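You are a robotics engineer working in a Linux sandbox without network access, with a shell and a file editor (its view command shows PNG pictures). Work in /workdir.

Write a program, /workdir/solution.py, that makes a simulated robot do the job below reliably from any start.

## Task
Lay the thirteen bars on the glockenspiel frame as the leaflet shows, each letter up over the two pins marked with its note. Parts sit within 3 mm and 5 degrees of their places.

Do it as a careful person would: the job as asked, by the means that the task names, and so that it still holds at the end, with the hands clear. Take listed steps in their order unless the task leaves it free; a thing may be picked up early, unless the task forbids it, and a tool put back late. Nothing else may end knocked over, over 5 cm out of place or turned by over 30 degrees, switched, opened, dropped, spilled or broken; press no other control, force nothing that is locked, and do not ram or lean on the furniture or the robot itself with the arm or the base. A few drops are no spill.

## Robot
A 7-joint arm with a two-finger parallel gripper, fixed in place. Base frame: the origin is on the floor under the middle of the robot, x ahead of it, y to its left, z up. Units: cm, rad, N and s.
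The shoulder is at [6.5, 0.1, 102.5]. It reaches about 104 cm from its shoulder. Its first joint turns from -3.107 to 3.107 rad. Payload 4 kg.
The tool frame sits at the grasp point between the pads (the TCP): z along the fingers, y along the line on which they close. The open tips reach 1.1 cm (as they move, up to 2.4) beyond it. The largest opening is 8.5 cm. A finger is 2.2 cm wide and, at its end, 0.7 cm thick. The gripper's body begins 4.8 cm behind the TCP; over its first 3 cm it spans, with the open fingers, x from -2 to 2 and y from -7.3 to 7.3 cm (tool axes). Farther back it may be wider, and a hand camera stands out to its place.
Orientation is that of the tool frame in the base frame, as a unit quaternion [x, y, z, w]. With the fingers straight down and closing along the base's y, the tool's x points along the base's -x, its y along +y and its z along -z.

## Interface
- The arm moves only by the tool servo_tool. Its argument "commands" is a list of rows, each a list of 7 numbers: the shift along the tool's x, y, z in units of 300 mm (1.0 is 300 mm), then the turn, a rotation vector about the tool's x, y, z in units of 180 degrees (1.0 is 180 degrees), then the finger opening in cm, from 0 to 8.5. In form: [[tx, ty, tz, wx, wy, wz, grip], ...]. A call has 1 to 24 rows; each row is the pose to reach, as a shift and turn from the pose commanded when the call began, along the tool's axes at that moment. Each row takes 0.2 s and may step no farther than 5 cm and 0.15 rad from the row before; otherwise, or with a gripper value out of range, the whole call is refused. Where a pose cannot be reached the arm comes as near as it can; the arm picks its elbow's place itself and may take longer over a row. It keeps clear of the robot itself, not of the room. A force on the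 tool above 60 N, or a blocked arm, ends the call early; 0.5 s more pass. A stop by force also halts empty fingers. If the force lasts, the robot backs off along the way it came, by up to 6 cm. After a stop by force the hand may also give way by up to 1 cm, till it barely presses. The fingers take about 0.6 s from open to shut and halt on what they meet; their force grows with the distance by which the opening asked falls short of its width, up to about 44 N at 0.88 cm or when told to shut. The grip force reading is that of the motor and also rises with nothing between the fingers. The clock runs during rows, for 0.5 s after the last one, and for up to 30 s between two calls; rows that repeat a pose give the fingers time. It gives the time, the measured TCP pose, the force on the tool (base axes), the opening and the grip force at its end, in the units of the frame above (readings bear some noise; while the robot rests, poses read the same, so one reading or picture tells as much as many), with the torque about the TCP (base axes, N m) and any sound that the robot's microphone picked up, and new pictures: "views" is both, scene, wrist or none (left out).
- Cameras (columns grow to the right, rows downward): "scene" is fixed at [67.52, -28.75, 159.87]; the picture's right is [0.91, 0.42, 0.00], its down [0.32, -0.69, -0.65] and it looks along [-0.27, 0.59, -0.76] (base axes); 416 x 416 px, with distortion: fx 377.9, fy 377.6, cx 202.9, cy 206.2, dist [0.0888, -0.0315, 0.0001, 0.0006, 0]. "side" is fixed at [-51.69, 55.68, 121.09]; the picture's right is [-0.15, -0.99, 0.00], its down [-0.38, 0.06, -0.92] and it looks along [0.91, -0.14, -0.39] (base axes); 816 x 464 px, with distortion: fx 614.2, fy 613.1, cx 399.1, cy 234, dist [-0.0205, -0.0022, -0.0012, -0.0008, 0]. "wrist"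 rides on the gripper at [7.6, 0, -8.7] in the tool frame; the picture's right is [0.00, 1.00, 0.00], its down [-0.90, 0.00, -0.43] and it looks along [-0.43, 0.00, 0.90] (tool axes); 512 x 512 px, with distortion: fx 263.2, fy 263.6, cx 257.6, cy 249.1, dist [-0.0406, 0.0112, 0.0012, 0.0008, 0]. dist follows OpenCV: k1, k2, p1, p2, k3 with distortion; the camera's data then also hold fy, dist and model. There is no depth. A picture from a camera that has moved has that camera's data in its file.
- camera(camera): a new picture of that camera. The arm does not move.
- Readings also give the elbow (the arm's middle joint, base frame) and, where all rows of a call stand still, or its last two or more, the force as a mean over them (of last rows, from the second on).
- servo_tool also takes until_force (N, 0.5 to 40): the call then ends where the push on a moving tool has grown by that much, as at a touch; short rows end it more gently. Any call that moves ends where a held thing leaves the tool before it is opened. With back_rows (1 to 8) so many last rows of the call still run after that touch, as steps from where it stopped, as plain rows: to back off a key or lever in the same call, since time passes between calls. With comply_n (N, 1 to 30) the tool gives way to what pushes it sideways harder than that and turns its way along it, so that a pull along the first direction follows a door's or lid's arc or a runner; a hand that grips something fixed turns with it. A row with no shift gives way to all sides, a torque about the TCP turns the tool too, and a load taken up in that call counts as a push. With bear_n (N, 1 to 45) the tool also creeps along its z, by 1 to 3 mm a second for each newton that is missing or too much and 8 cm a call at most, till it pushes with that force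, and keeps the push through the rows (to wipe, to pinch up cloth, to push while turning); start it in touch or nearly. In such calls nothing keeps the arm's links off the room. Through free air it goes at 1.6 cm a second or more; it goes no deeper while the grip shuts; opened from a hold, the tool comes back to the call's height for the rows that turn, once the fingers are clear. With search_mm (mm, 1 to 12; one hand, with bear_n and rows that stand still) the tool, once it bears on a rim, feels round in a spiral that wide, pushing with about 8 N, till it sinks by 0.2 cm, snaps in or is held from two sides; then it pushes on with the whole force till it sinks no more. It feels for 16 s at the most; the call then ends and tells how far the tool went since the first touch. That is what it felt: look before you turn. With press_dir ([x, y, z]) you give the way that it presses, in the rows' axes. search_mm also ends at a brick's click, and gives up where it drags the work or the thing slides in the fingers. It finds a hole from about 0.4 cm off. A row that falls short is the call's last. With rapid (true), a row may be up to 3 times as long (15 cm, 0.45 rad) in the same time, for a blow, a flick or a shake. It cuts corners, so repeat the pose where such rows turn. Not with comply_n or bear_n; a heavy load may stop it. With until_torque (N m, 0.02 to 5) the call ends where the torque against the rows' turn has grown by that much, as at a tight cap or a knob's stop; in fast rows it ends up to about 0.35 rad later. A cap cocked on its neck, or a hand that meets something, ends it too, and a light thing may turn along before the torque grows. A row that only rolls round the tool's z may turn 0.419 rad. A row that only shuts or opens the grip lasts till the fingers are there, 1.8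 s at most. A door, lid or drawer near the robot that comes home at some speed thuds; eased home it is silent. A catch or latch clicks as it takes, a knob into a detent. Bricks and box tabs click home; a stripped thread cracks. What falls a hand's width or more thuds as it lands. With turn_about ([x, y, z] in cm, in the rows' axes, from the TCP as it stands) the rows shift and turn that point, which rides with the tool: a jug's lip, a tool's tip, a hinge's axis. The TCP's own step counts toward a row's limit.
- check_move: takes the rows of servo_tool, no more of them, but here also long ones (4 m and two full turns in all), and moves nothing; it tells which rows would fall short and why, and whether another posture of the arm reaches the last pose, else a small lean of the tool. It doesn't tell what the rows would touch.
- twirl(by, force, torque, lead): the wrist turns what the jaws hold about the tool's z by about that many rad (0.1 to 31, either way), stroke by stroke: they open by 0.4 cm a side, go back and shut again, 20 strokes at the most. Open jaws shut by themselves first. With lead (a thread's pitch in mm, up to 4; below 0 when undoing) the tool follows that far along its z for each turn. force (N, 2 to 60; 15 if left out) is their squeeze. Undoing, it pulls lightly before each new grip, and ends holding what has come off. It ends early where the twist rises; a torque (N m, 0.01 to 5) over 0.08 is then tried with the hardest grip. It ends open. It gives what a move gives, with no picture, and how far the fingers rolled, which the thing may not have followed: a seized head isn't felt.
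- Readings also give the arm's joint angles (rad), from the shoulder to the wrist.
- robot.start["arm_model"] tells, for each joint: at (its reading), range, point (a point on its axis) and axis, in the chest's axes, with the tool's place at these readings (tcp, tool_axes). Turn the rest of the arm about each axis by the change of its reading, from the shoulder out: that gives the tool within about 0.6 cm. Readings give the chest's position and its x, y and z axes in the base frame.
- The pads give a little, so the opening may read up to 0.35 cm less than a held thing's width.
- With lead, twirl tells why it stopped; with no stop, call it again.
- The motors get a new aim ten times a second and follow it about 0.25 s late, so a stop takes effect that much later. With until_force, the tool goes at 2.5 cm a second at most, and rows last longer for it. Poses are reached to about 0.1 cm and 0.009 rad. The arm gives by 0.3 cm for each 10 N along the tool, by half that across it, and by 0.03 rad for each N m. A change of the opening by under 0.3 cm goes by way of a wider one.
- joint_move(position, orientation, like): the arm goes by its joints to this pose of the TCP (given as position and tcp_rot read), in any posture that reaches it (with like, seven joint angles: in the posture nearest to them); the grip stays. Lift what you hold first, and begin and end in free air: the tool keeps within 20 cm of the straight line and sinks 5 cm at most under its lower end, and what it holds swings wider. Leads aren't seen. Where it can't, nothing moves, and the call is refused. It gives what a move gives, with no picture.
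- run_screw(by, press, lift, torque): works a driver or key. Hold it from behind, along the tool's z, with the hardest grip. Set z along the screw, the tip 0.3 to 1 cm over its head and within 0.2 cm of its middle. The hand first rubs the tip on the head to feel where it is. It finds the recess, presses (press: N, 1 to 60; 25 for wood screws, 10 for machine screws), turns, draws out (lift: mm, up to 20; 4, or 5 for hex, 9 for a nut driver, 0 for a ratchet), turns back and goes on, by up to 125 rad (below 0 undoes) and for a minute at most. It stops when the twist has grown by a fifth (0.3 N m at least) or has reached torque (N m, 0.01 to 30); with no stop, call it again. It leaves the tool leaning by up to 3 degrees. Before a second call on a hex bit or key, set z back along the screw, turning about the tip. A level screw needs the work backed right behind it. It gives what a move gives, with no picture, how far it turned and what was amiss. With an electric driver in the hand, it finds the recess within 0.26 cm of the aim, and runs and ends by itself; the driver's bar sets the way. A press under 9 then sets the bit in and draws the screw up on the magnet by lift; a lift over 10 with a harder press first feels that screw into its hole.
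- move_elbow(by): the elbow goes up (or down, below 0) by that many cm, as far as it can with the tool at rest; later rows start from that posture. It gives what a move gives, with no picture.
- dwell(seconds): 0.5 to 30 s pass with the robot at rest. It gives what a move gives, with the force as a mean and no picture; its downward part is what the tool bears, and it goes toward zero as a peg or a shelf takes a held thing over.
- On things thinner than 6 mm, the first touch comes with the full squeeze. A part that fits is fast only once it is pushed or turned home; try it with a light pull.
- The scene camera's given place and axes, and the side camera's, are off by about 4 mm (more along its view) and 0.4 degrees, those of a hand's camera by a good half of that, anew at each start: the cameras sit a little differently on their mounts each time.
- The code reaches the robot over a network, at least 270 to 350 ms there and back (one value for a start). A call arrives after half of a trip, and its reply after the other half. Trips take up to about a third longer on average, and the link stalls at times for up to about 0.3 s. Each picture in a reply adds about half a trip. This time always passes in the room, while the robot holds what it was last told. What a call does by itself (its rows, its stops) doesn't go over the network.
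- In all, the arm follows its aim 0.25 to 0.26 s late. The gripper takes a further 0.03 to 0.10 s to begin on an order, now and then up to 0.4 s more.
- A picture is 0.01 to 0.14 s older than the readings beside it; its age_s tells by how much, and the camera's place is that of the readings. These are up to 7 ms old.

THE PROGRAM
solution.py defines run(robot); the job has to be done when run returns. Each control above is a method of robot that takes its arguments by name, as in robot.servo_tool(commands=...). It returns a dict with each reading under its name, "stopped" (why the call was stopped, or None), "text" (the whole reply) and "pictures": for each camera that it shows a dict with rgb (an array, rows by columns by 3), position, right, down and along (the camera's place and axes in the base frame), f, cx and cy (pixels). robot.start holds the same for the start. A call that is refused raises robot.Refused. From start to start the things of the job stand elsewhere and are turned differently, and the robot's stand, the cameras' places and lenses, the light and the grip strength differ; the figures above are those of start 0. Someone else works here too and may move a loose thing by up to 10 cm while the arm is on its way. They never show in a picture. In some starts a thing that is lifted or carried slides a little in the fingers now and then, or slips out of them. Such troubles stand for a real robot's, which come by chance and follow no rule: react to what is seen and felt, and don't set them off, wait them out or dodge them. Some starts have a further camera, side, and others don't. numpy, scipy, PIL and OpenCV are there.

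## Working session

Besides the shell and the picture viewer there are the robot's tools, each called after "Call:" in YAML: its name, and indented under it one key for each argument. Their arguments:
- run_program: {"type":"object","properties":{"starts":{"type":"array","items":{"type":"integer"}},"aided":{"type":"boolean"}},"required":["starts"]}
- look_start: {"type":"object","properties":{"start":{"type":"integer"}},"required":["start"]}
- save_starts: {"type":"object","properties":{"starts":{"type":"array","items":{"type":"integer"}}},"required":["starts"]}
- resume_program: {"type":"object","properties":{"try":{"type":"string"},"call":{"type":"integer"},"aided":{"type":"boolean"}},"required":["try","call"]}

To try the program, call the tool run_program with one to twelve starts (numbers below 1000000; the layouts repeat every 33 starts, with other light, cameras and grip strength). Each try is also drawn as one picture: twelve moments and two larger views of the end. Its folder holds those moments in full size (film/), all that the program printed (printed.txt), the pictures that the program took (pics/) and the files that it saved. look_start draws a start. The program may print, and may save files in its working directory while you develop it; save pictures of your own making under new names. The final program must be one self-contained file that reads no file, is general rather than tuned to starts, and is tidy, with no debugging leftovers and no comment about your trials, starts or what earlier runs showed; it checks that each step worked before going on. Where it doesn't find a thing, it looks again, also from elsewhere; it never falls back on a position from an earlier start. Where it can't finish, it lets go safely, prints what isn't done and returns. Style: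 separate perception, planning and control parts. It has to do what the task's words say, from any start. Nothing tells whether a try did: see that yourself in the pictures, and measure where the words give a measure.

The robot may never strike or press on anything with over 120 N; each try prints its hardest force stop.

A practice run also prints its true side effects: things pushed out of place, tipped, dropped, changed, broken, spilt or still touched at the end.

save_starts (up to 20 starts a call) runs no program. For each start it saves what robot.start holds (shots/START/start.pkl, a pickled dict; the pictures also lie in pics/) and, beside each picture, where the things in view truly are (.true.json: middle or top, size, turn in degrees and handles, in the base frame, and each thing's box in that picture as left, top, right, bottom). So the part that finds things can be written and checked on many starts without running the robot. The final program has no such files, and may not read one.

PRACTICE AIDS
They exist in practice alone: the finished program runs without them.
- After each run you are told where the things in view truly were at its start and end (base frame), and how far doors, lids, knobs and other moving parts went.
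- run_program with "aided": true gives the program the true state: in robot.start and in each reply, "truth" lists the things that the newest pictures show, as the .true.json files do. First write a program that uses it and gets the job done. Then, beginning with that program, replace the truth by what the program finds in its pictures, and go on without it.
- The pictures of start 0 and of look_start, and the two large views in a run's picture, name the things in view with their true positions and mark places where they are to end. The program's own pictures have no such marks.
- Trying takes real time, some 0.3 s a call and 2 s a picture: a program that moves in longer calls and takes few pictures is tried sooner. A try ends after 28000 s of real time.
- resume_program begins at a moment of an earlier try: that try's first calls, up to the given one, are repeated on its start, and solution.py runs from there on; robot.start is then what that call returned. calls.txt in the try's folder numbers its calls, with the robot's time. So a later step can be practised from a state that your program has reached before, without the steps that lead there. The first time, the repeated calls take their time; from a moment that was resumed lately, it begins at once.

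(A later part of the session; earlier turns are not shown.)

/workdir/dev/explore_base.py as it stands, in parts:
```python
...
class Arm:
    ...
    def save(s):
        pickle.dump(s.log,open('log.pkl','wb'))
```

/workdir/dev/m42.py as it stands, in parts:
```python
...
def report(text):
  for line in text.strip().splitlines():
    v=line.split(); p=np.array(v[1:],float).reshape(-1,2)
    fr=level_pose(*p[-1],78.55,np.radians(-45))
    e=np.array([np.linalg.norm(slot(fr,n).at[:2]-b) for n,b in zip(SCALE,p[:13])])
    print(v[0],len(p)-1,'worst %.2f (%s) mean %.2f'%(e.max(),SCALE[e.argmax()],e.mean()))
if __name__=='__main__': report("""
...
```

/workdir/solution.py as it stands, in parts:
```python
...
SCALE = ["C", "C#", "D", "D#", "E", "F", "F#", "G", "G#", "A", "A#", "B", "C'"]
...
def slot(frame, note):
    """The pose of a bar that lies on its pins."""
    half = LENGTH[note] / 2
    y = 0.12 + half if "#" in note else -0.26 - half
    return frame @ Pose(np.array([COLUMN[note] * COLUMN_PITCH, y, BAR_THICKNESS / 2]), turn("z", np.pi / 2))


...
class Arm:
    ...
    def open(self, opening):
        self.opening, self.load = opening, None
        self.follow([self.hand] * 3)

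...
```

```bash
cd /workdir && python3 - <<'E'
import re
s=open('dev/m42.py').read()
s=s.replace("""    e=np.array([np.linalg.norm(slot(fr,n).at[:2]-b) for n,b in zip(SCALE,p[:13])])
""","""    E=np.array([(b-slot(fr,n).at[:2])@fr.axes[:2,:2] for n,b in zip(SCALE,p[:13])])-[0,0.07]
    e=np.linalg.norm(E,axis=1)
""").replace("e.mean()))","e.mean()),'common shift',E.mean(0).round(2))")
open('dev/m42.py','w').write(s)
E
python3 dev/m42.py; grep -n -i "pin_radius\|PIN_" solution.py | head
python3 - <<'E'
from PIL import Image
import glob
o=Image.new('RGB',(1800,1200))
for i,s in enumerate((726344,541269,680074,703210)):
    f=sorted(glob.glob(f'/workdir/runs/042_start{s}/pics/*_wrist.png'))[-1]
    o.paste(Image.open(f).crop((40,0,400,300)).resize((720,600),Image.LANCZOS),(i%2*720,i//2*600))
o.crop((0,0,1440,1200)).save('/workdir/dev/close42.png')
E
```

```text
495001 13 worst 0.20 (A#) mean 0.09 common shift [0.02 0.03]
518135 13 worst 0.18 (G#) mean 0.11 common shift [-0.05  0.01]
541269 13 worst 0.22 (A#) mean 0.13 common shift [-0.03  0.09]
564403 13 worst 0.21 (B) mean 0.13 common shift [-0.09  0.01]
587538 13 worst 0.18 (C#) mean 0.11 common shift [-0.04  0.04]
610672 13 worst 0.22 (B) mean 0.15 common shift [-0.06 -0.04]
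633806 13 worst 0.18 (E) mean 0.11 common shift [-0.06  0.02]
656940 13 worst 0.22 (F) mean 0.11 common shift [-0.05 -0.04]
680074 13 worst 0.24 (D#) mean 0.13 common shift [0.02 0.04]
703210 13 worst 0.25 (A) mean 0.15 common shift [-0.07  0.01]
726344 13 worst 0.25 (D) mean 0.13 common shift [-0.04  0.04]
749478 13 worst 0.15 (D#) mean 0.10 common shift [0.01 0.01]
35:FELT_HEIGHT, PIN_HEIGHT = 2.6, 1.3        # felt over the desk, pins over the felt
123:def pin_places():
310:    points = np.array([(x, y, z) for x, y in pin_places() for z in (0.7, 0.85, 1.0, 1.15)])
931:    ground[(np.linalg.norm(local[:, None, :2] - pin_places(), axis=-1) < 0.35).any(1)] = PIN_HEIGHT + 0.1
1316:        hover = (PIN_HEIGHT + 1.2) * UP
1330:                self.arm.move(seat.shifted((PIN_HEIGHT + 0.4) * UP), step=1.0)
1335:            if short < 0.2 or self.arm.hand.at[2] - seat.at[2] < PIN_HEIGHT - 0.5:
```

View /workdir/dev/ends42.png

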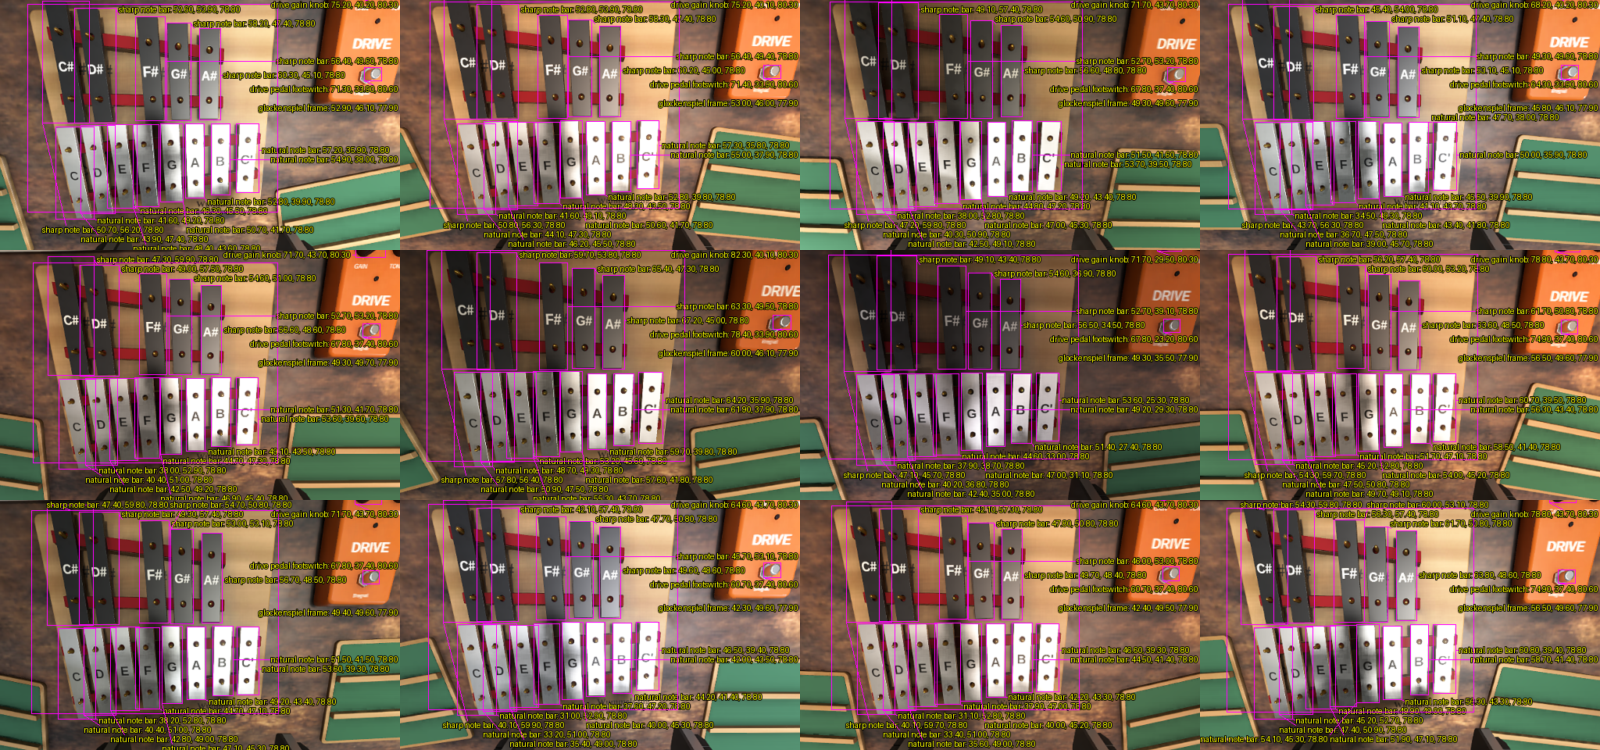

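View /workdir/dev/close42.png

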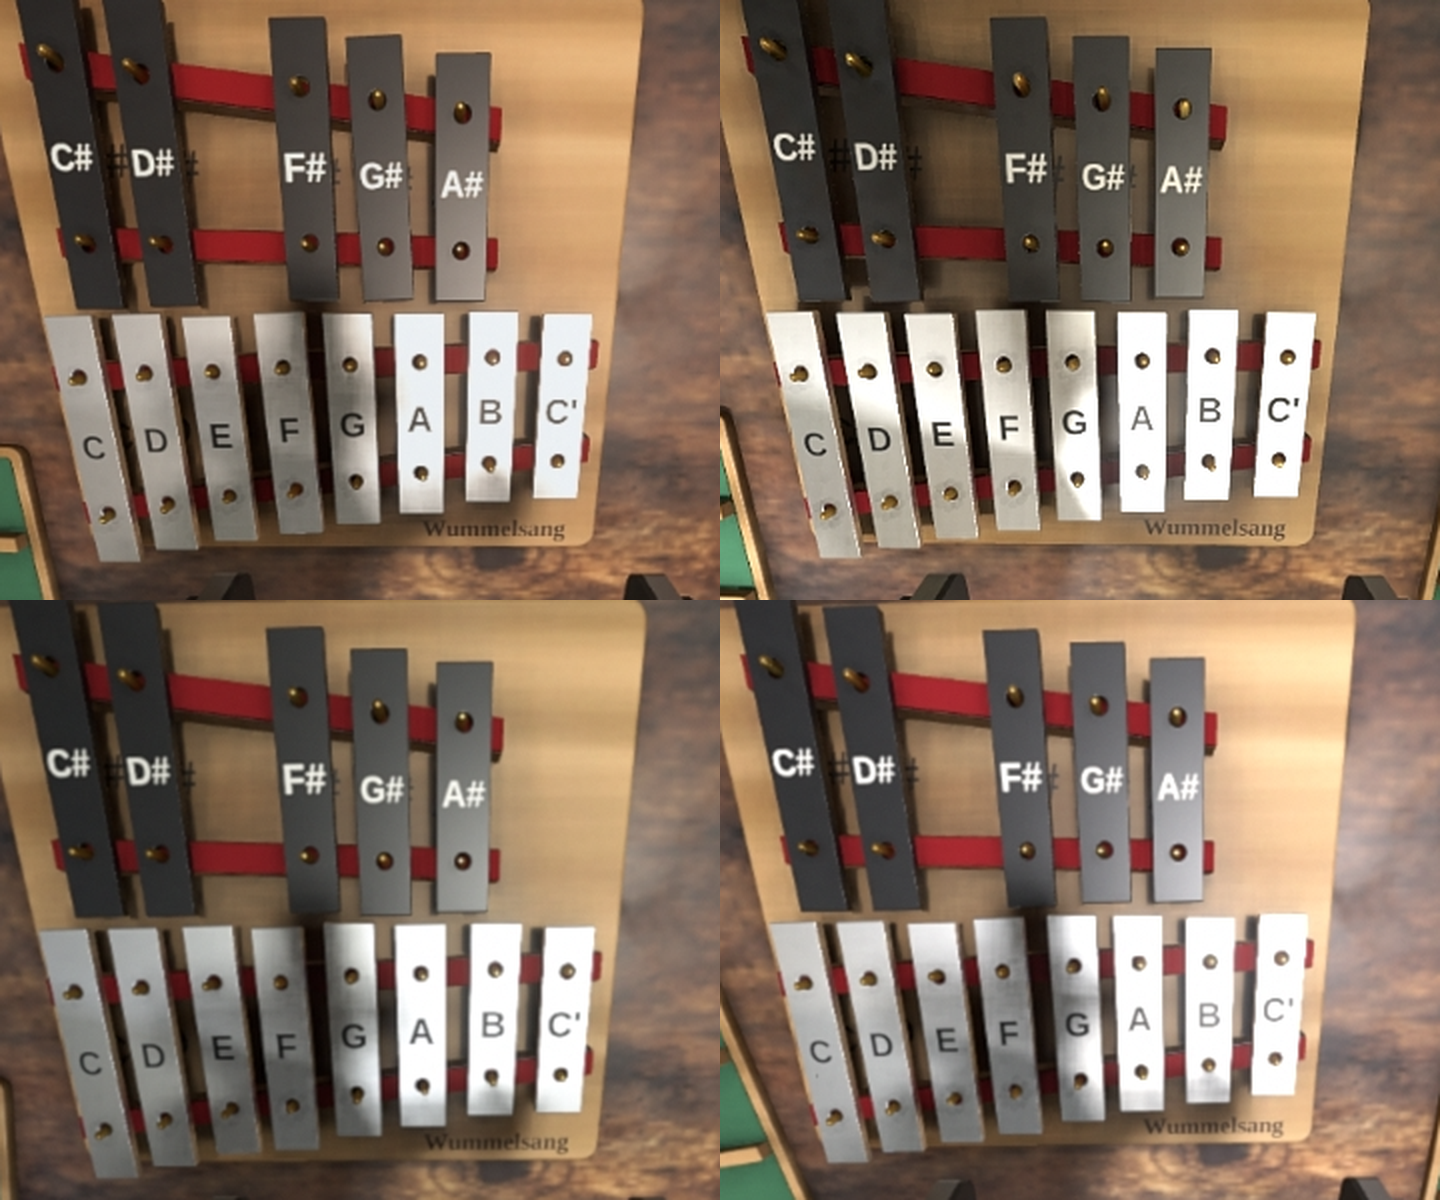

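Call:
run_program:
  starts: [792016,809542,827066,844590,862114,879639,897163,914687,932211,949737,967261]

```text
start 792016: the program ran to its end; ended at 380 s after 173 calls; force stops 0; side effects: none; picture: runs/043_start792016/film.png
truly, at the start (base frame, cm): natural note bar middle [10.7, 67.8, 77.9], turned -37.0 degrees; sharp note bar middle [17.4, 63.5, 77.9], turned -36.0 degrees; natural note bar middle [71.8, 5.4, 77.9], turned -52.0 degrees; sharp note bar middle [60.0, 20.0, 77.9], turned -51.0 degrees; natural note bar middle [4.2, 72.7, 77.9], turned -37.0 degrees; natural note bar middle [63.3, 16.6, 77.9], turned -54.0 degrees; sharp note bar middle [23.9, 58.6, 77.9], turned -34.0 degrees; natural note bar middle [14.1, 65.8, 77.9], turned -33.0 degrees; sharp note bar middle [69.0, 9.1, 77.9], turned -55.0 degrees; natural note bar middle [57.1, 23.8, 77.9], turned -54.0 degrees; sharp note bar middle [7.5, 70.4, 77.9], turned -34.0 degrees; natural note bar middle [66.1, 12.9, 77.9], turned -51.0 degrees; natural note bar middle [20.6, 60.9, 77.9], turned -37.0 degrees; bar rest middle [14.1, 65.8, 76.8], turned -35.0 degrees
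truly, at the end (base frame, cm): natural note bar middle [38.2, 52.7, 78.8], turned -45.0 degrees; sharp note bar middle [47.3, 59.8, 78.8], turned -45.0 degrees; natural note bar middle [40.4, 50.9, 78.8], turned -45.0 degrees; sharp note bar middle [49.2, 57.4, 78.8], turned -45.0 degrees; natural note bar middle [42.8, 49.0, 78.8], turned -45.0 degrees; natural note bar middle [44.9, 47.1, 78.8], turned -45.0 degrees; sharp note bar middle [52.9, 53.1, 78.8], turned -45.0 degrees; natural note bar middle [47.1, 45.2, 78.8], turned -45.0 degrees; sharp note bar middle [54.9, 50.7, 78.8], turned -45.0 degrees; natural note bar middle [49.4, 43.2, 78.8], turned -46.0 degrees; sharp note bar middle [56.8, 48.5, 78.8], turned -45.0 degrees; natural note bar middle [51.7, 41.4, 78.8], turned -45.0 degrees; natural note bar middle [53.7, 39.4, 78.8], turned -45.0 degrees; glockenspiel frame middle [49.5, 49.5, 77.9], turned -45.0 degrees; drive pedal footswitch middle [67.8, 37.4, 80.6], slid to -0.0 (shut 0.0, open 0.2); drive gain knob middle [71.7, 43.7, 80.3], turned to 135.0 degrees (shut 0.0, open 270.0)
truly, parts that move: drive pedal footswitch slides from 0 (shut) to 2 (open) mm: -0 at the start, -0 to -0 on the way, -0 at the end; drive gain knob turns from 0 (shut) to 270 (open) degrees: 135 at the start, 135 to 135 on the way, 135 at the end; echo pedal footswitch slides from 0 (shut) to 2 (open) mm: -0 at the start, -0 to -0 on the way, -0 at the end; metronome switch turns from -12 (shut) to 12 (open) degrees: -12 at the start, -12 to -12 on the way, -12 at the end; tempo dial turns from 0 (shut) to 270 (open) degrees: 67.5 at the start, 67.5 to 67.5 on the way, 67.5 at the end
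All thirteen bars lie on their pins.

start 809542: the program ran to its end; ended at 356 s after 163 calls; force stops 0; side effects: none; picture: runs/043_start809542/film.png
truly, at the start (base frame, cm): natural note bar middle [15.0, 66.7, 77.9], turned -37.0 degrees; sharp note bar middle [21.8, 62.4, 77.9], turned -35.0 degrees; natural note bar middle [74.2, 13.7, 77.9], turned -44.0 degrees; sharp note bar middle [60.5, 26.6, 77.9], turned -43.0 degrees; natural note bar middle [8.5, 71.5, 77.9], turned -37.0 degrees; natural note bar middle [64.3, 23.7, 77.9], turned -46.0 degrees; sharp note bar middle [28.3, 57.6, 77.9], turned -34.0 degrees; natural note bar middle [18.5, 64.7, 77.9], turned -32.0 degrees; sharp note bar middle [70.9, 17.0, 77.9], turned -47.0 degrees; natural note bar middle [57.2, 29.9, 77.9], turned -46.0 degrees; sharp note bar middle [11.8, 69.2, 77.9], turned -34.0 degrees; natural note bar middle [67.6, 20.4, 77.9], turned -43.0 degrees; natural note bar middle [25.0, 59.9, 77.9], turned -37.0 degrees; bar rest middle [18.5, 64.7, 76.8], turned -34.0 degrees; glockenspiel frame middle [49.5, 49.5, 77.9], turned -45.0 degrees
truly, at the end (base frame, cm): natural note bar middle [38.1, 52.9, 78.8], turned -45.0 degrees; sharp note bar middle [47.1, 59.8, 78.8], turned -46.0 degrees; natural note bar middle [40.2, 51.0, 78.8], turned -45.0 degrees; sharp note bar middle [49.0, 57.4, 78.8], turned -45.0 degrees; natural note bar middle [42.5, 49.3, 78.8], turned -45.0 degrees; natural note bar middle [44.6, 47.3, 78.8], turned -45.0 degrees; sharp note bar middle [52.8, 53.2, 78.8], turned -45.0 degrees; natural note bar middle [46.9, 45.5, 78.8], turned -45.0 degrees; sharp note bar middle [54.6, 51.0, 78.8], turned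 -45.0 degrees; natural note bar middle [49.1, 43.4, 78.8], turned -46.0 degrees; sharp note bar middle [56.6, 48.6, 78.8], turned -45.0 degrees; natural note bar middle [51.2, 41.5, 78.8], turned -46.0 degrees; natural note bar middle [53.4, 39.6, 78.8], turned -45.0 degrees; glockenspiel frame middle [49.3, 49.7, 77.9], turned -45.0 degrees; drive pedal footswitch middle [67.8, 37.4, 80.6], slid to -0.0 (shut 0.0, open 0.2); drive gain knob middle [71.7, 43.7, 80.3], turned to 135.0 degrees (shut 0.0, open 270.0)
truly, parts that move: drive pedal footswitch slides from 0 (shut) to 2 (open) mm: -0 at the start, -0 to -0 on the way, -0 at the end; drive gain knob turns from 0 (shut) to 270 (open) degrees: 135 at the start, 135 to 135 on the way, 135 at the end; echo pedal footswitch slides from 0 (shut) to 2 (open) mm: -0 at the start, -0 to -0 on the way, -0 at the end; metronome switch turns from -12 (shut) to 12 (open) degrees: -12 at the start, -12 to -12 on the way, -12 at the end; tempo dial turns from 0 (shut) to 270 (open) degrees: 67.5 at the start, 67.5 to 67.5 on the way, 67.5 at the end
All thirteen bars lie on their pins.

start 827066: the program ran to its end; ended at 397 s after 173 calls; force stops 0; side effects: none; picture: runs/043_start827066/film.png
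truly, at the start (base frame, cm): natural note bar middle [0.6, 65.6, 77.9], turned -31.0 degrees; sharp note bar middle [7.8, 62.1, 77.9], turned -29.0 degrees; natural note bar middle [64.5, 8.7, 77.9], turned -40.0 degrees; sharp note bar middle [50.0, 20.6, 77.9], turned -39.0 degrees; natural note bar middle [-6.4, 69.7, 77.9], turned -31.0 degrees; natural note bar middle [53.9, 18.0, 77.9], turned -42.0 degrees; sharp note bar middle [14.8, 58.0, 77.9], turned -28.0 degrees; natural note bar middle [4.3, 64.0, 77.9], turned -26.0 degrees; sharp note bar middle [61.0, 11.8, 77.9], turned -43.0 degrees; natural note bar middle [46.4, 23.7, 77.9], turned -42.0 degrees; sharp note bar middle [-2.8, 67.8, 77.9], turned -28.0 degrees; natural note bar middle [57.5, 14.9, 77.9], turned -39.0 degrees; natural note bar middle [11.2, 59.9, 77.9], turned -31.0 degrees; glockenspiel frame middle [35.4, 49.5, 77.9], turned -45.0 degrees; drive pedal footswitch middle [53.7, 37.4, 80.6], slid to -0.0 (shut 0.0, open 0.2)
truly, at the end (base frame, cm): natural note bar middle [23.8, 52.9, 78.8], turned -45.0 degrees; sharp note bar middle [33.0, 60.0, 78.8], turned -45.0 degrees; natural note bar middle [26.1, 51.1, 78.8], turned -45.0 degrees; sharp note bar middle [34.9, 57.6, 78.8], turned -45.0 degrees; natural note bar middle [28.3, 49.2, 78.8], turned -45.0 degrees; natural note bar middle [30.6, 47.2, 78.8], turned -45.0 degrees; sharp note bar middle [38.6, 53.3, 78.8], turned -45.0 degrees; natural note bar middle [32.7, 45.4, 78.8], turned -45.0 degrees; sharp note bar middle [40.4, 51.0, 78.8], turned -45.0 degrees; natural note bar middle [35.0, 43.6, 78.8], turned -45.0 degrees; sharp note bar middle [42.4, 48.7, 78.8], turned -46.0 degrees; natural note bar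 middle [37.1, 41.7, 78.8], turned -45.0 degrees; natural note bar middle [39.3, 39.5, 78.8], turned -45.0 degrees; glockenspiel frame middle [35.1, 49.7, 77.9], turned -45.0 degrees; glockenspiel leaflet middle [47.0, 69.6, 89.3], turned -45.0 degrees; drive pedal footswitch middle [53.7, 37.4, 80.6], slid to -0.0 (shut 0.0, open 0.2)
truly, parts that move: drive pedal footswitch slides from 0 (shut) to 2 (open) mm: -0 at the start, -0 to -0 on the way, -0 at the end; drive gain knob turns from 0 (shut) to 270 (open) degrees: 135 at the start, 135 to 135 on the way, 135 at the end; metronome switch turns from -12 (shut) to 12 (open) degrees: -12 at the start, -12 to -12 on the way, -12 at the end; tempo dial turns from 0 (shut) to 270 (open) degrees: 67.5 at the start, 67.5 to 67.5 on the way, 67.5 at the end; echo pedal footswitch slides from 0 (shut) to 2 (open) mm: -0 at the start, -0 to -0 on the way, -0 at the end
All thirteen bars lie on their pins.

start 844590: the program ran to its end; ended at 349 s after 164 calls; force stops 0; side effects: none; picture: runs/043_start844590/film.png
truly, at the start (base frame, cm): natural note bar middle [10.7, 69.0, 77.9], turned -47.0 degrees; sharp note bar middle [16.6, 63.6, 77.9], turned -46.0 degrees; natural note bar middle [70.3, 16.0, 77.9], turned -43.0 degrees; sharp note bar middle [56.4, 28.7, 77.9], turned -42.0 degrees; natural note bar middle [5.2, 74.9, 77.9], turned -47.0 degrees; natural note bar middle [60.2, 25.8, 77.9], turned -45.0 degrees; sharp note bar middle [22.1, 57.7, 77.9], turned -44.0 degrees; natural note bar middle [13.8, 66.4, 77.9], turned -43.0 degrees; sharp note bar middle [66.9, 19.3, 77.9], turned -46.0 degrees; natural note bar middle [53.0, 31.9, 77.9], turned -45.0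 degrees; sharp note bar middle [8.0, 72.1, 77.9], turned -44.0 degrees; natural note bar middle [63.6, 22.6, 77.9], turned -42.0 degrees; natural note bar middle [19.3, 60.5, 77.9], turned -47.0 degrees; bar rest middle [61.7, 24.0, 76.8], turned -44.0 degrees; drive pedal footswitch middle [64.3, 40.9, 80.6], slid to -0.0 (shut 0.0, open 0.2); glockenspiel frame middle [46.0, 53.0, 77.9], turned -45.0 degrees
truly, at the end (base frame, cm): natural note bar middle [34.6, 56.2, 78.8], turned -45.0 degrees; sharp note bar middle [43.6, 63.4, 78.8], turned -45.0 degrees; natural note bar middle [36.7, 54.5, 78.8], turned -45.0 degrees; sharp note bar middle [45.6, 61.1, 78.8], turned -45.0 degrees; natural note bar middle [39.1, 52.6, 78.8], turned -46.0 degrees; natural note bar middle [41.2, 50.8, 78.8], turned -45.0 degrees; sharp note bar middle [49.3, 56.8, 78.8], turned -45.0 degrees; natural note bar middle [43.3, 48.8, 78.8], turned -45.0 degrees; sharp note bar middle [51.1, 54.6, 78.8], turned -45.0 degrees; natural note bar middle [45.6, 47.0, 78.8], turned -45.0 degrees; sharp note bar middle [53.1, 52.2, 78.8], turned -45.0 degrees; natural note bar middle [47.9, 45.2, 78.8], turned -45.0 degrees; natural note bar middle [50.1, 43.0, 78.8], turned -45.0 degrees; glockenspiel frame middle [45.8, 53.2, 77.9], turned -45.0 degrees; drive pedal footswitch middle [64.3, 40.9, 80.6], slid to -0.0 (shut 0.0, open 0.2); drive gain knob middle [68.2, 47.2, 80.3], turned to 135.0 degrees (shut 0.0, open 270.0)
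truly, parts that move: drive pedal footswitch slides from 0 (shut) to 2 (open) mm: -0 at the start, -0 to -0 on the way, -0 at the end; drive gain knob turns from 0 (shut) to 270 (open) degrees: 135 at the start, 135 to 135 on the way, 135 at the end; echo pedal footswitch slides from 0 (shut) to 2 (open) mm: -0 at the start, -0 to -0 on the way, -0 at the end; metronome switch turns from -12 (shut) to 12 (open) degrees: -12 at the start, -12 to -12 on the way, -12 at the end; tempo dial turns from 0 (shut) to 270 (open) degrees: 67.5 at the start, 67.5 to 67.5 on the way, 67.5 at the end
All thirteen bars lie on their pins.

start 862114: the program ran to its end; ended at 407 s after 189 calls; force stops 0; side effects: none; picture: runs/043_start862114/film.png
truly, at the start (base frame, cm): natural note bar middle [10.1, 70.6, 77.9], turned -33.0 degrees; sharp note bar middle [17.1, 66.7, 77.9], turned -32.0 degrees; natural note bar middle [70.5, 13.6, 77.9], turned -33.0 degrees; sharp note bar middle [54.6, 23.6, 77.9], turned -32.0 degrees; natural note bar middle [3.4, 75.1, 77.9], turned -33.0 degrees; natural note bar middle [58.8, 21.5, 77.9], turned -35.0 degrees; sharp note bar middle [23.9, 62.3, 77.9], turned -30.0 degrees; natural note bar middle [13.7, 68.8, 77.9], turned -29.0 degrees; sharp note bar middle [66.6, 16.3, 77.9], turned -36.0 degrees; natural note bar middle [50.7, 26.2, 77.9], turned -35.0 degrees; sharp note bar middle [6.8, 73.0, 77.9], turned -30.0 degrees; natural note bar middle [62.7, 18.9, 77.9], turned -32.0 degrees; natural note bar middle [20.4, 64.4, 77.9], turned -33.0 degrees; glockenspiel frame middle [46.0, 53.0, 77.9], turned -45.0 degrees; bar rest middle [60.6, 19.9, 76.8], turned -34.0 degrees; drive pedal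 footswitch middle [64.3, 40.9, 80.6], slid to -0.0 (shut 0.0, open 0.2)
truly, at the end (base frame, cm): natural note bar middle [34.6, 56.3, 78.8], turned -45.0 degrees; sharp note bar middle [43.6, 63.3, 78.8], turned -45.0 degrees; natural note bar middle [36.8, 54.5, 78.8], turned -45.0 degrees; sharp note bar middle [45.6, 61.1, 78.8], turned -45.0 degrees; natural note bar middle [39.1, 52.7, 78.8], turned -45.0 degrees; natural note bar middle [41.2, 50.7, 78.8], turned -45.0 degrees; sharp note bar middle [49.2, 56.6, 78.8], turned -45.0 degrees; natural note bar middle [43.5, 48.8, 78.8], turned -46.0 degrees; sharp note bar middle [51.2, 54.2, 78.8], turned -45.0 degrees; natural note bar middle [45.6, 46.9, 78.8], turned -45.0 degrees; sharp note bar middle [53.2, 52.1, 78.8], turned -45.0 degrees; natural note bar middle [47.9, 45.1, 78.8], turned -46.0 degrees; natural note bar middle [50.0, 43.0, 78.8], turned -44.0 degrees; glockenspiel frame middle [45.8, 53.2, 77.9], turned -45.0 degrees; drive pedal footswitch middle [64.3, 40.9, 80.6], slid to -0.0 (shut 0.0, open 0.2); drive gain knob middle [68.2, 47.2, 80.3], turned to 135.0 degrees (shut 0.0, open 270.0)
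truly, parts that move: drive pedal footswitch slides from 0 (shut) to 2 (open) mm: -0 at the start, -0 to -0 on the way, -0 at the end; drive gain knob turns from 0 (shut) to 270 (open) degrees: 135 at the start, 135 to 135 on the way, 135 at the end; echo pedal footswitch slides from 0 (shut) to 2 (open) mm: -0 at the start, -0 to -0 on the way, -0 at the end; metronome switch turns from -12 (shut) to 12 (open) degrees: -12 at the start, -12 to -12 on the way, -12 at the end; tempo dial turns from 0 (shut) to 270 (open) degrees: 67.5 at the start, 67.5 to 67.5 on the way, 67.5 at the end
C#: the bar slipped out of the fingers
All thirteen bars lie on their pins.

start 879639: the program ran to its end; ended at 378 s after 171 calls; force stops 0; side effects: none; picture: runs/043_start879639/film.png
truly, at the start (base frame, cm): natural note bar middle [15.3, 71.9, 77.9], turned -43.0 degrees; sharp note bar middle [21.6, 66.8, 77.9], turned -42.0 degrees; natural note bar middle [76.4, 10.3, 77.9], turned -41.0 degrees; sharp note bar middle [61.9, 22.3, 77.9], turned -39.0 degrees; natural note bar middle [9.4, 77.4, 77.9], turned -43.0 degrees; natural note bar middle [65.8, 19.6, 77.9], turned -42.0 degrees; sharp note bar middle [27.5, 61.3, 77.9], turned -40.0 degrees; natural note bar middle [18.6, 69.5, 77.9], turned -39.0 degrees; sharp note bar middle [72.9, 13.4, 77.9], turned -44.0 degrees; natural note bar middle [58.4, 25.4, 77.9], turned -42.0 degrees; sharp note bar middle [12.5, 74.8, 77.9], turned -40.0 degrees; natural note bar middle [69.4, 16.5, 77.9], turned -39.0 degrees; natural note bar middle [24.5, 64.0, 77.9], turned -43.0 degrees; glockenspiel frame middle [53.0, 53.0, 77.9], turned -45.0 degrees
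truly, at the end (base frame, cm): natural note bar middle [41.6, 56.3, 78.8], turned -45.0 degrees; sharp note bar middle [50.9, 63.2, 78.8], turned -45.0 degrees; natural note bar middle [43.9, 54.5, 78.8], turned -45.0 degrees; sharp note bar middle [52.7, 61.0, 78.8], turned -45.0 degrees; natural note bar middle [46.1, 52.6, 78.8], turned -45.0 degrees; natural note bar middle [48.2, 50.7, 78.8], turned -45.0 degrees; sharp note bar middle [56.3, 56.6, 78.8], turned -45.0 degrees; natural note bar middle [50.5, 48.9, 78.8], turned -45.0 degrees; sharp note bar middle [58.2, 54.4, 78.8], turned -45.0 degrees; natural note bar middle [52.9, 46.9, 78.8], turned -45.0 degrees; sharp note bar middle [60.2, 52.0, 78.8], turned -45.0 degrees; natural note bar middle [54.8, 45.0, 78.8], turned -45.0 degrees; natural note bar middle [57.3, 43.0, 78.8], turned -45.0 degrees; glockenspiel frame middle [52.9, 53.1, 77.9], turned -45.0 degrees; drive pedal footswitch middle [71.4, 40.9, 80.6], slid to -0.0 (shut 0.0, open 0.2); drive gain knob middle [75.2, 47.2, 80.3], turned to 135.0 degrees (shut 0.0, open 270.0)
truly, parts that move: drive pedal footswitch slides from 0 (shut) to 2 (open) mm: -0 at the start, -0 to -0 on the way, -0 at the end; drive gain knob turns from 0 (shut) to 270 (open) degrees: 135 at the start, 135 to 135 on the way, 135 at the end; metronome switch turns from -12 (shut) to 12 (open) degrees: -12 at the start, -12 to -12 on the way, -12 at the end; tempo dial turns from 0 (shut) to 270 (open) degrees: 67.5 at the start, 67.5 to 67.5 on the way, 67.5 at the end; echo pedal footswitch slides from 0 (shut) to 2 (open) mm: -0 at the start, -0 to -0 on the way, -0 at the end
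All thirteen bars lie on their pins.

start 897163: the program ran to its end; ended at 367 s after 164 calls; force stops 0; side effects: none; picture: runs/043_start897163/film.png
truly, at the start (base frame, cm): natural note bar middle [13.6, 59.7, 77.9], turned -43.0 degrees; sharp note bar middle [19.9, 54.7, 77.9], turned -41.0 degrees; natural note bar middle [72.0, -0.9, 77.9], turned -45.0 degrees; sharp note bar middle [58.5, 12.2, 77.9], turned -44.0 degrees; natural note bar middle [7.6, 65.1, 77.9], turned -43.0 degrees; natural note bar middle [62.2, 9.2, 77.9], turned -47.0 degrees; sharp note bar middle [25.8, 49.3, 77.9], turned -40.0 degrees; natural note bar middle [16.8, 57.3, 77.9], turned -38.0 degrees; sharp note bar middle [68.8, 2.5, 77.9], turned -48.0 degrees; natural note bar middle [55.2, 15.6, 77.9], turned -47.0 degrees; sharp note bar middle [10.7, 62.5, 77.9], turned -40.0 degrees; natural note bar middle [65.5, 5.9, 77.9], turned -44.0 degrees; natural note bar middle [22.8, 51.9, 77.9], turned -43.0 degrees; bar rest middle [16.8, 57.3, 76.8], turned -40.0 degrees; tempo dial middle [33.2, 70.4, 79.5], turned to 67.5 degrees (shut 0.0, open 270.0); metronome switch middle [28.7, 73.3, 79.2], turned to -12.0 degrees (shut -12.0, open 12.0)
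truly, at the end (base frame, cm): natural note bar middle [38.0, 45.7, 78.8], turned -45.0 degrees; sharp note bar middle [47.1, 52.8, 78.8], turned -45.0 degrees; natural note bar middle [40.3, 43.9, 78.8], turned -45.0 degrees; sharp note bar middle [49.0, 50.4, 78.8], turned -45.0 degrees; natural note bar middle [42.7, 42.0, 78.8], turned -45.0 degrees; natural note bar middle [44.7, 40.1, 78.8], turned -45.0 degrees; sharp note bar middle [52.8, 46.0, 78.8], turned -46.0 degrees; natural note bar middle [47.0, 38.2, 78.8], turned -44.0 degrees; sharp note bar middle [54.6, 43.8, 78.8], turned -45.0 degrees; natural note bar middle [49.2, 36.4, 78.8], turned -45.0 degrees; sharp note bar middle [56.7, 41.6, 78.8], turned -45.0 degrees; natural note bar middle [51.5, 34.4, 78.8], turned -45.0 degrees; natural note bar middle [53.7, 32.4, 78.8], turned -45.0 degrees; glockenspiel frame middle [49.4, 42.6, 77.9], turned -45.0 degrees; drive pedal footswitch middle [67.8, 30.3, 80.6], slid to -0.0 (shut 0.0, open 0.2); drive gain knob middle [71.7, 36.6, 80.3], turned to 135.0 degrees (shut 0.0, open 270.0)
truly, parts that move: tempo dial turns from 0 (shut) to 270 (open) degrees: 67.5 at the start, 67.5 to 67.5 on the way, 67.5 at the end; metronome switch turns from -12 (shut) to 12 (open) degrees: -12 at the start, -12 to -12 on the way, -12 at the end; drive pedal footswitch slides from 0 (shut) to 2 (open) mm: -0 at the start, -0 to -0 on the way, -0 at the end; drive gain knob turns from 0 (shut) to 270 (open) degrees: 135 at the start, 135 to 135 on the way, 135 at the end; echo pedal footswitch slides from 0 (shut) to 2 (open) mm: -0 at the start, -0 to -0 on the way, -0 at the end
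All thirteen bars lie on their pins.

start 914687: the program ran to its end; ended at 350 s after 162 calls; force stops 0; side effects: none; picture: runs/043_start914687/film.png
truly, at the start (base frame, cm): natural note bar middle [11.5, 72.1, 77.9], turned -51.0 degrees; sharp note bar middle [17.0, 66.3, 77.9], turned -50.0 degrees; natural note bar middle [65.3, 12.3, 77.9], turned -54.0 degrees; sharp note bar middle [53.9, 27.3, 77.9], turned -52.0 degrees; natural note bar middle [6.4, 78.4, 77.9], turned -51.0 degrees; natural note bar middle [57.1, 23.8, 77.9], turned -55.0 degrees; sharp note bar middle [22.1, 60.0, 77.9], turned -48.0 degrees; natural note bar middle [14.3, 69.3, 77.9], turned -47.0 degrees; sharp note bar middle [62.6, 16.1, 77.9], turned -57.0 degrees; natural note bar middle [51.1, 31.1, 77.9], turned -55.0 degrees; sharp note bar middle [9.1, 75.4, 77.9], turned -48.0 degrees; natural note bar middle [59.8, 20.0, 77.9], turned -52.0 degrees; natural note bar middle [19.4, 63.0, 77.9], turned -51.0 degrees; bar rest middle [14.3, 69.3, 76.8], turned -49.0 degrees; glockenspiel frame middle [46.0, 53.0, 77.9], turned -45.0 degrees
truly, at the end (base frame, cm): natural note bar middle [34.5, 56.3, 78.8], turned -45.0 degrees; sharp note bar middle [43.7, 63.4, 78.8], turned -45.0 degrees; natural note bar middle [36.7, 54.5, 78.8], turned -45.0 degrees; sharp note bar middle [45.6, 61.0, 78.8], turned -45.0 degrees; natural note bar middle [39.0, 52.7, 78.8], turned -45.0 degrees; natural note bar middle [41.2, 50.7, 78.8], turned -45.0 degrees; sharp note bar middle [49.2, 56.5, 78.8], turned -46.0 degrees; natural note bar middle [43.3, 48.8, 78.8], turned -45.0 degrees; sharp note bar middle [51.1, 54.4, 78.8], turned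 -45.0 degrees; natural note bar middle [45.6, 46.9, 78.8], turned -45.0 degrees; sharp note bar middle [53.2, 52.1, 78.8], turned -45.0 degrees; natural note bar middle [47.9, 44.9, 78.8], turned -45.0 degrees; natural note bar middle [50.0, 42.9, 78.8], turned -45.0 degrees; glockenspiel frame middle [45.8, 53.1, 77.9], turned -45.0 degrees; drive pedal footswitch middle [64.3, 40.9, 80.6], slid to -0.0 (shut 0.0, open 0.2); drive gain knob middle [68.2, 47.2, 80.3], turned to 135.0 degrees (shut 0.0, open 270.0)
truly, parts that move: drive pedal footswitch slides from 0 (shut) to 2 (open) mm: -0 at the start, -0 to -0 on the way, -0 at the end; drive gain knob turns from 0 (shut) to 270 (open) degrees: 135 at the start, 135 to 135 on the way, 135 at the end; echo pedal footswitch slides from 0 (shut) to 2 (open) mm: -0 at the start, -0 to -0 on the way, -0 at the end; metronome switch turns from -12 (shut) to 12 (open) degrees: -12 at the start, -12 to -12 on the way, -12 at the end; tempo dial turns from 0 (shut) to 270 (open) degrees: 67.5 at the start, 67.5 to 67.5 on the way, 67.5 at the end
All thirteen bars lie on their pins.

start 932211: the program ran to its end; ended at 364 s after 167 calls; force stops 0; side effects: none; picture: runs/043_start932211/film.png
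truly, at the start (base frame, cm): natural note bar middle [19.9, 64.7, 77.9], turned -61.0 degrees; sharp note bar middle [24.3, 57.9, 77.9], turned -59.0 degrees; natural note bar middle [79.3, -0.4, 77.9], turned -55.0 degrees; sharp note bar middle [68.4, 14.9, 77.9], turned -54.0 degrees; natural note bar middle [16.0, 71.7, 77.9], turned -61.0 degrees; natural note bar middle [71.5, 11.4, 77.9], turned -57.0 degrees; sharp note bar middle [28.3, 50.9, 77.9], turned -58.0 degrees; natural note bar middle [22.2, 61.4, 77.9], turned -56.0 degrees; sharp note bar middle [76.7, 3.6, 77.9], turned -58.0 degrees; natural note bar middle [65.7, 18.8, 77.9], turned -57.0 degrees; sharp note bar middle [18.1, 68.3, 77.9], turned -58.0 degrees; natural note bar middle [74.1, 7.5, 77.9], turned -54.0 degrees; natural note bar middle [26.2, 54.3, 77.9], turned -61.0 degrees; bar rest middle [22.2, 61.4, 76.8], turned -59.0 degrees; metronome switch middle [35.8, 73.3, 79.2], turned to -12.0 degrees (shut -12.0, open 12.0); tempo dial middle [40.2, 70.3, 79.5], turned to 67.5 degrees (shut 0.0, open 270.0)
truly, at the end (base frame, cm): natural note bar middle [45.2, 45.7, 78.8], turned -45.0 degrees; sharp note bar middle [54.3, 52.7, 78.8], turned -45.0 degrees; natural note bar middle [47.5, 43.8, 78.8], turned -45.0 degrees; sharp note bar middle [56.3, 50.3, 78.8], turned -45.0 degrees; natural note bar middle [49.9, 41.9, 78.8], turned -44.0 degrees; natural note bar middle [51.8, 40.0, 78.8], turned -45.0 degrees; sharp note bar middle [59.9, 46.1, 78.8], turned -45.0 degrees; natural note bar middle [54.2, 38.0, 78.8], turned -45.0 degrees; sharp note bar middle [62.0, 43.7, 78.8], turned -45.0 degrees; natural note bar middle [56.3, 36.3, 78.8], turned -45.0 degrees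; sharp note bar middle [63.8, 41.4, 78.8], turned -45.0 degrees; natural note bar middle [58.6, 34.5, 78.8], turned -45.0 degrees; natural note bar middle [60.8, 32.3, 78.8], turned -45.0 degrees; glockenspiel frame middle [56.5, 42.5, 77.9], turned -45.0 degrees; drive pedal footswitch middle [74.9, 30.3, 80.6], slid to -0.0 (shut 0.0, open 0.2); drive gain knob middle [78.8, 36.6, 80.3], turned to 135.0 degrees (shut 0.0, open 270.0)
truly, parts that move: metronome switch turns from -12 (shut) to 12 (open) degrees: -12 at the start, -12 to -12 on the way, -12 at the end; tempo dial turns from 0 (shut) to 270 (open) degrees: 67.5 at the start, 67.5 to 67.5 on the way, 67.5 at the end; drive pedal footswitch slides from 0 (shut) to 2 (open) mm: -0 at the start, -0 to -0 on the way, -0 at the end; drive gain knob turns from 0 (shut) to 270 (open) degrees: 135 at the start, 135 to 135 on the way, 135 at the end; echo pedal footswitch slides from 0 (shut) to 2 (open) mm: -0 at the start, -0 to -0 on the way, -0 at the end
All thirteen bars lie on their pins.

start 949737: the program ran to its end; ended at 363 s after 169 calls; force stops 0; side effects: none; picture: runs/043_start949737/film.png
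truly, at the start (base frame, cm): natural note bar middle [12.9, 69.2, 77.9], turned -36.0 degrees; sharp note bar middle [19.8, 65.0, 77.9], turned -34.0 degrees; natural note bar middle [72.6, 13.4, 77.9], turned -35.0 degrees; sharp note bar middle [56.9, 23.8, 77.9], turned -33.0 degrees; natural note bar middle [6.3, 73.9, 77.9], turned -36.0 degrees; natural note bar middle [61.1, 21.5, 77.9], turned -36.0 degrees; sharp note bar middle [26.4, 60.3, 77.9], turned -33.0 degrees; natural note bar middle [16.4, 67.2, 77.9], turned -31.0 degrees; sharp note bar middle [68.8, 16.1, 77.9], turned -38.0 degrees; natural note bar middle [53.1, 26.5, 77.9], turned -36.0 degrees; sharp note bar middle [9.7, 71.6, 77.9], turned -33.0 degrees; natural note bar middle [65.0, 18.8, 77.9], turned -33.0 degrees; natural note bar middle [23.0, 62.5, 77.9], turned -36.0 degrees; bar rest middle [16.4, 67.2, 76.8], turned -33.0 degrees; glockenspiel frame middle [46.0, 53.0, 77.9], turned -45.0 degrees
truly, at the end (base frame, cm): natural note bar middle [34.7, 56.3, 78.8], turned -45.0 degrees; sharp note bar middle [43.8, 63.3, 78.8], turned -45.0 degrees; natural note bar middle [36.9, 54.5, 78.8], turned -45.0 degrees; sharp note bar middle [45.6, 60.9, 78.8], turned -45.0 degrees; natural note bar middle [39.1, 52.7, 78.8], turned -45.0 degrees; natural note bar middle [41.3, 50.7, 78.8], turned -45.0 degrees; sharp note bar middle [49.3, 56.6, 78.8], turned -45.0 degrees; natural note bar middle [43.5, 48.8, 78.8], turned -45.0 degrees; sharp note bar middle [51.2, 54.4, 78.8], turned -45.0 degrees; natural note bar middle [45.8, 46.9, 78.8], turned -44.0 degrees; sharp note bar middle [53.2, 52.0, 78.8], turned -45.0 degrees; natural note bar middle [47.9, 45.0, 78.8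], turned -45.0 degrees; natural note bar middle [50.2, 42.9, 78.8], turned -45.0 degrees; glockenspiel frame middle [45.9, 53.1, 77.9], turned -45.0 degrees; drive pedal footswitch middle [64.3, 40.9, 80.6], slid to -0.0 (shut 0.0, open 0.2); drive gain knob middle [68.2, 47.2, 80.3], turned to 135.0 degrees (shut 0.0, open 270.0)
truly, parts that move: drive pedal footswitch slides from 0 (shut) to 2 (open) mm: -0 at the start, -0 to -0 on the way, -0 at the end; drive gain knob turns from 0 (shut) to 270 (open) degrees: 135 at the start, 135 to 135 on the way, 135 at the end; echo pedal footswitch slides from 0 (shut) to 2 (open) mm: -0 at the start, -0 to -0 on the way, -0 at the end; metronome switch turns from -12 (shut) to 12 (open) degrees: -12 at the start, -12 to -12 on the way, -12 at the end; tempo dial turns from 0 (shut) to 270 (open) degrees: 67.5 at the start, 67.5 to 67.5 on the way, 67.5 at the end
All thirteen bars lie on their pins.

start 967261: the program ran to its end; ended at 345 s after 161 calls; force stops 0; side effects: none; picture: runs/043_start967261/film.png
truly, at the start (base frame, cm): natural note bar middle [26.3, 67.2, 77.9], turned -43.0 degrees; sharp note bar middle [32.6, 62.2, 77.9], turned -41.0 degrees; natural note bar middle [78.8, 11.3, 77.9], turned -52.0 degrees; sharp note bar middle [66.9, 25.9, 77.9], turned -50.0 degrees; natural note bar middle [20.4, 72.7, 77.9], turned -43.0 degrees; natural note bar middle [70.3, 22.5, 77.9], turned -53.0 degrees; sharp note bar middle [38.5, 56.7, 77.9], turned -40.0 degrees; natural note bar middle [29.6, 64.8, 77.9], turned -38.0 degrees; sharp note bar middle [76.0, 15.1, 77.9], turned -55.0 degrees; natural note bar middle [64.0, 29.6, 77.9], turned -53.0 degrees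; sharp note bar middle [23.5, 70.0, 77.9], turned -40.0 degrees; natural note bar middle [73.1, 18.8, 77.9], turned -50.0 degrees; natural note bar middle [35.5, 59.3, 77.9], turned -43.0 degrees; glockenspiel frame middle [56.6, 49.5, 77.9], turned -45.0 degrees
truly, at the end (base frame, cm): natural note bar middle [45.3, 52.7, 78.8], turned -45.0 degrees; sharp note bar middle [54.3, 59.8, 78.8], turned -45.0 degrees; natural note bar middle [47.5, 50.8, 78.8], turned -45.0 degrees; sharp note bar middle [56.3, 57.4, 78.8], turned -45.0 degrees; natural note bar middle [49.9, 49.0, 78.8], turned -45.0 degrees; natural note bar middle [51.9, 47.2, 78.8], turned -45.0 degrees; sharp note bar middle [59.9, 53.1, 78.8], turned -45.0 degrees; natural note bar middle [54.1, 45.3, 78.8], turned -45.0 degrees; sharp note bar middle [61.7, 50.9, 78.8], turned -45.0 degrees; natural note bar middle [56.4, 43.5, 78.8], turned -45.0 degrees; sharp note bar middle [63.7, 48.6, 78.8], turned -45.0 degrees; natural note bar middle [58.6, 41.5, 78.8], turned -45.0 degrees; natural note bar middle [60.8, 39.5, 78.8], turned -45.0 degrees; glockenspiel frame middle [56.5, 49.6, 77.9], turned -45.0 degrees; drive pedal footswitch middle [74.9, 37.4, 80.6], slid to -0.0 (shut 0.0, open 0.2); drive gain knob middle [78.8, 43.7, 80.3], turned to 135.0 degrees (shut 0.0, open 270.0)
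truly, parts that move: drive pedal footswitch slides from 0 (shut) to 2 (open) mm: -0 at the start, -0 to -0 on the way, -0 at the end; drive gain knob turns from 0 (shut) to 270 (open) degrees: 135 at the start, 135 to 135 on the way, 135 at the end; echo pedal footswitch slides from 0 (shut) to 2 (open) mm: -0 at the start, -0 to -0 on the way, -0 at the end; tempo dial turns from 0 (shut) to 270 (open) degrees: 67.5 at the start, 67.5 to 67.5 on the way, 67.5 at the end; metronome switch turns from -12 (shut) to 12 (open) degrees: -12 at the start, -12 to -12 on the way, -12 at the end
All thirteen bars lie on their pins.
```

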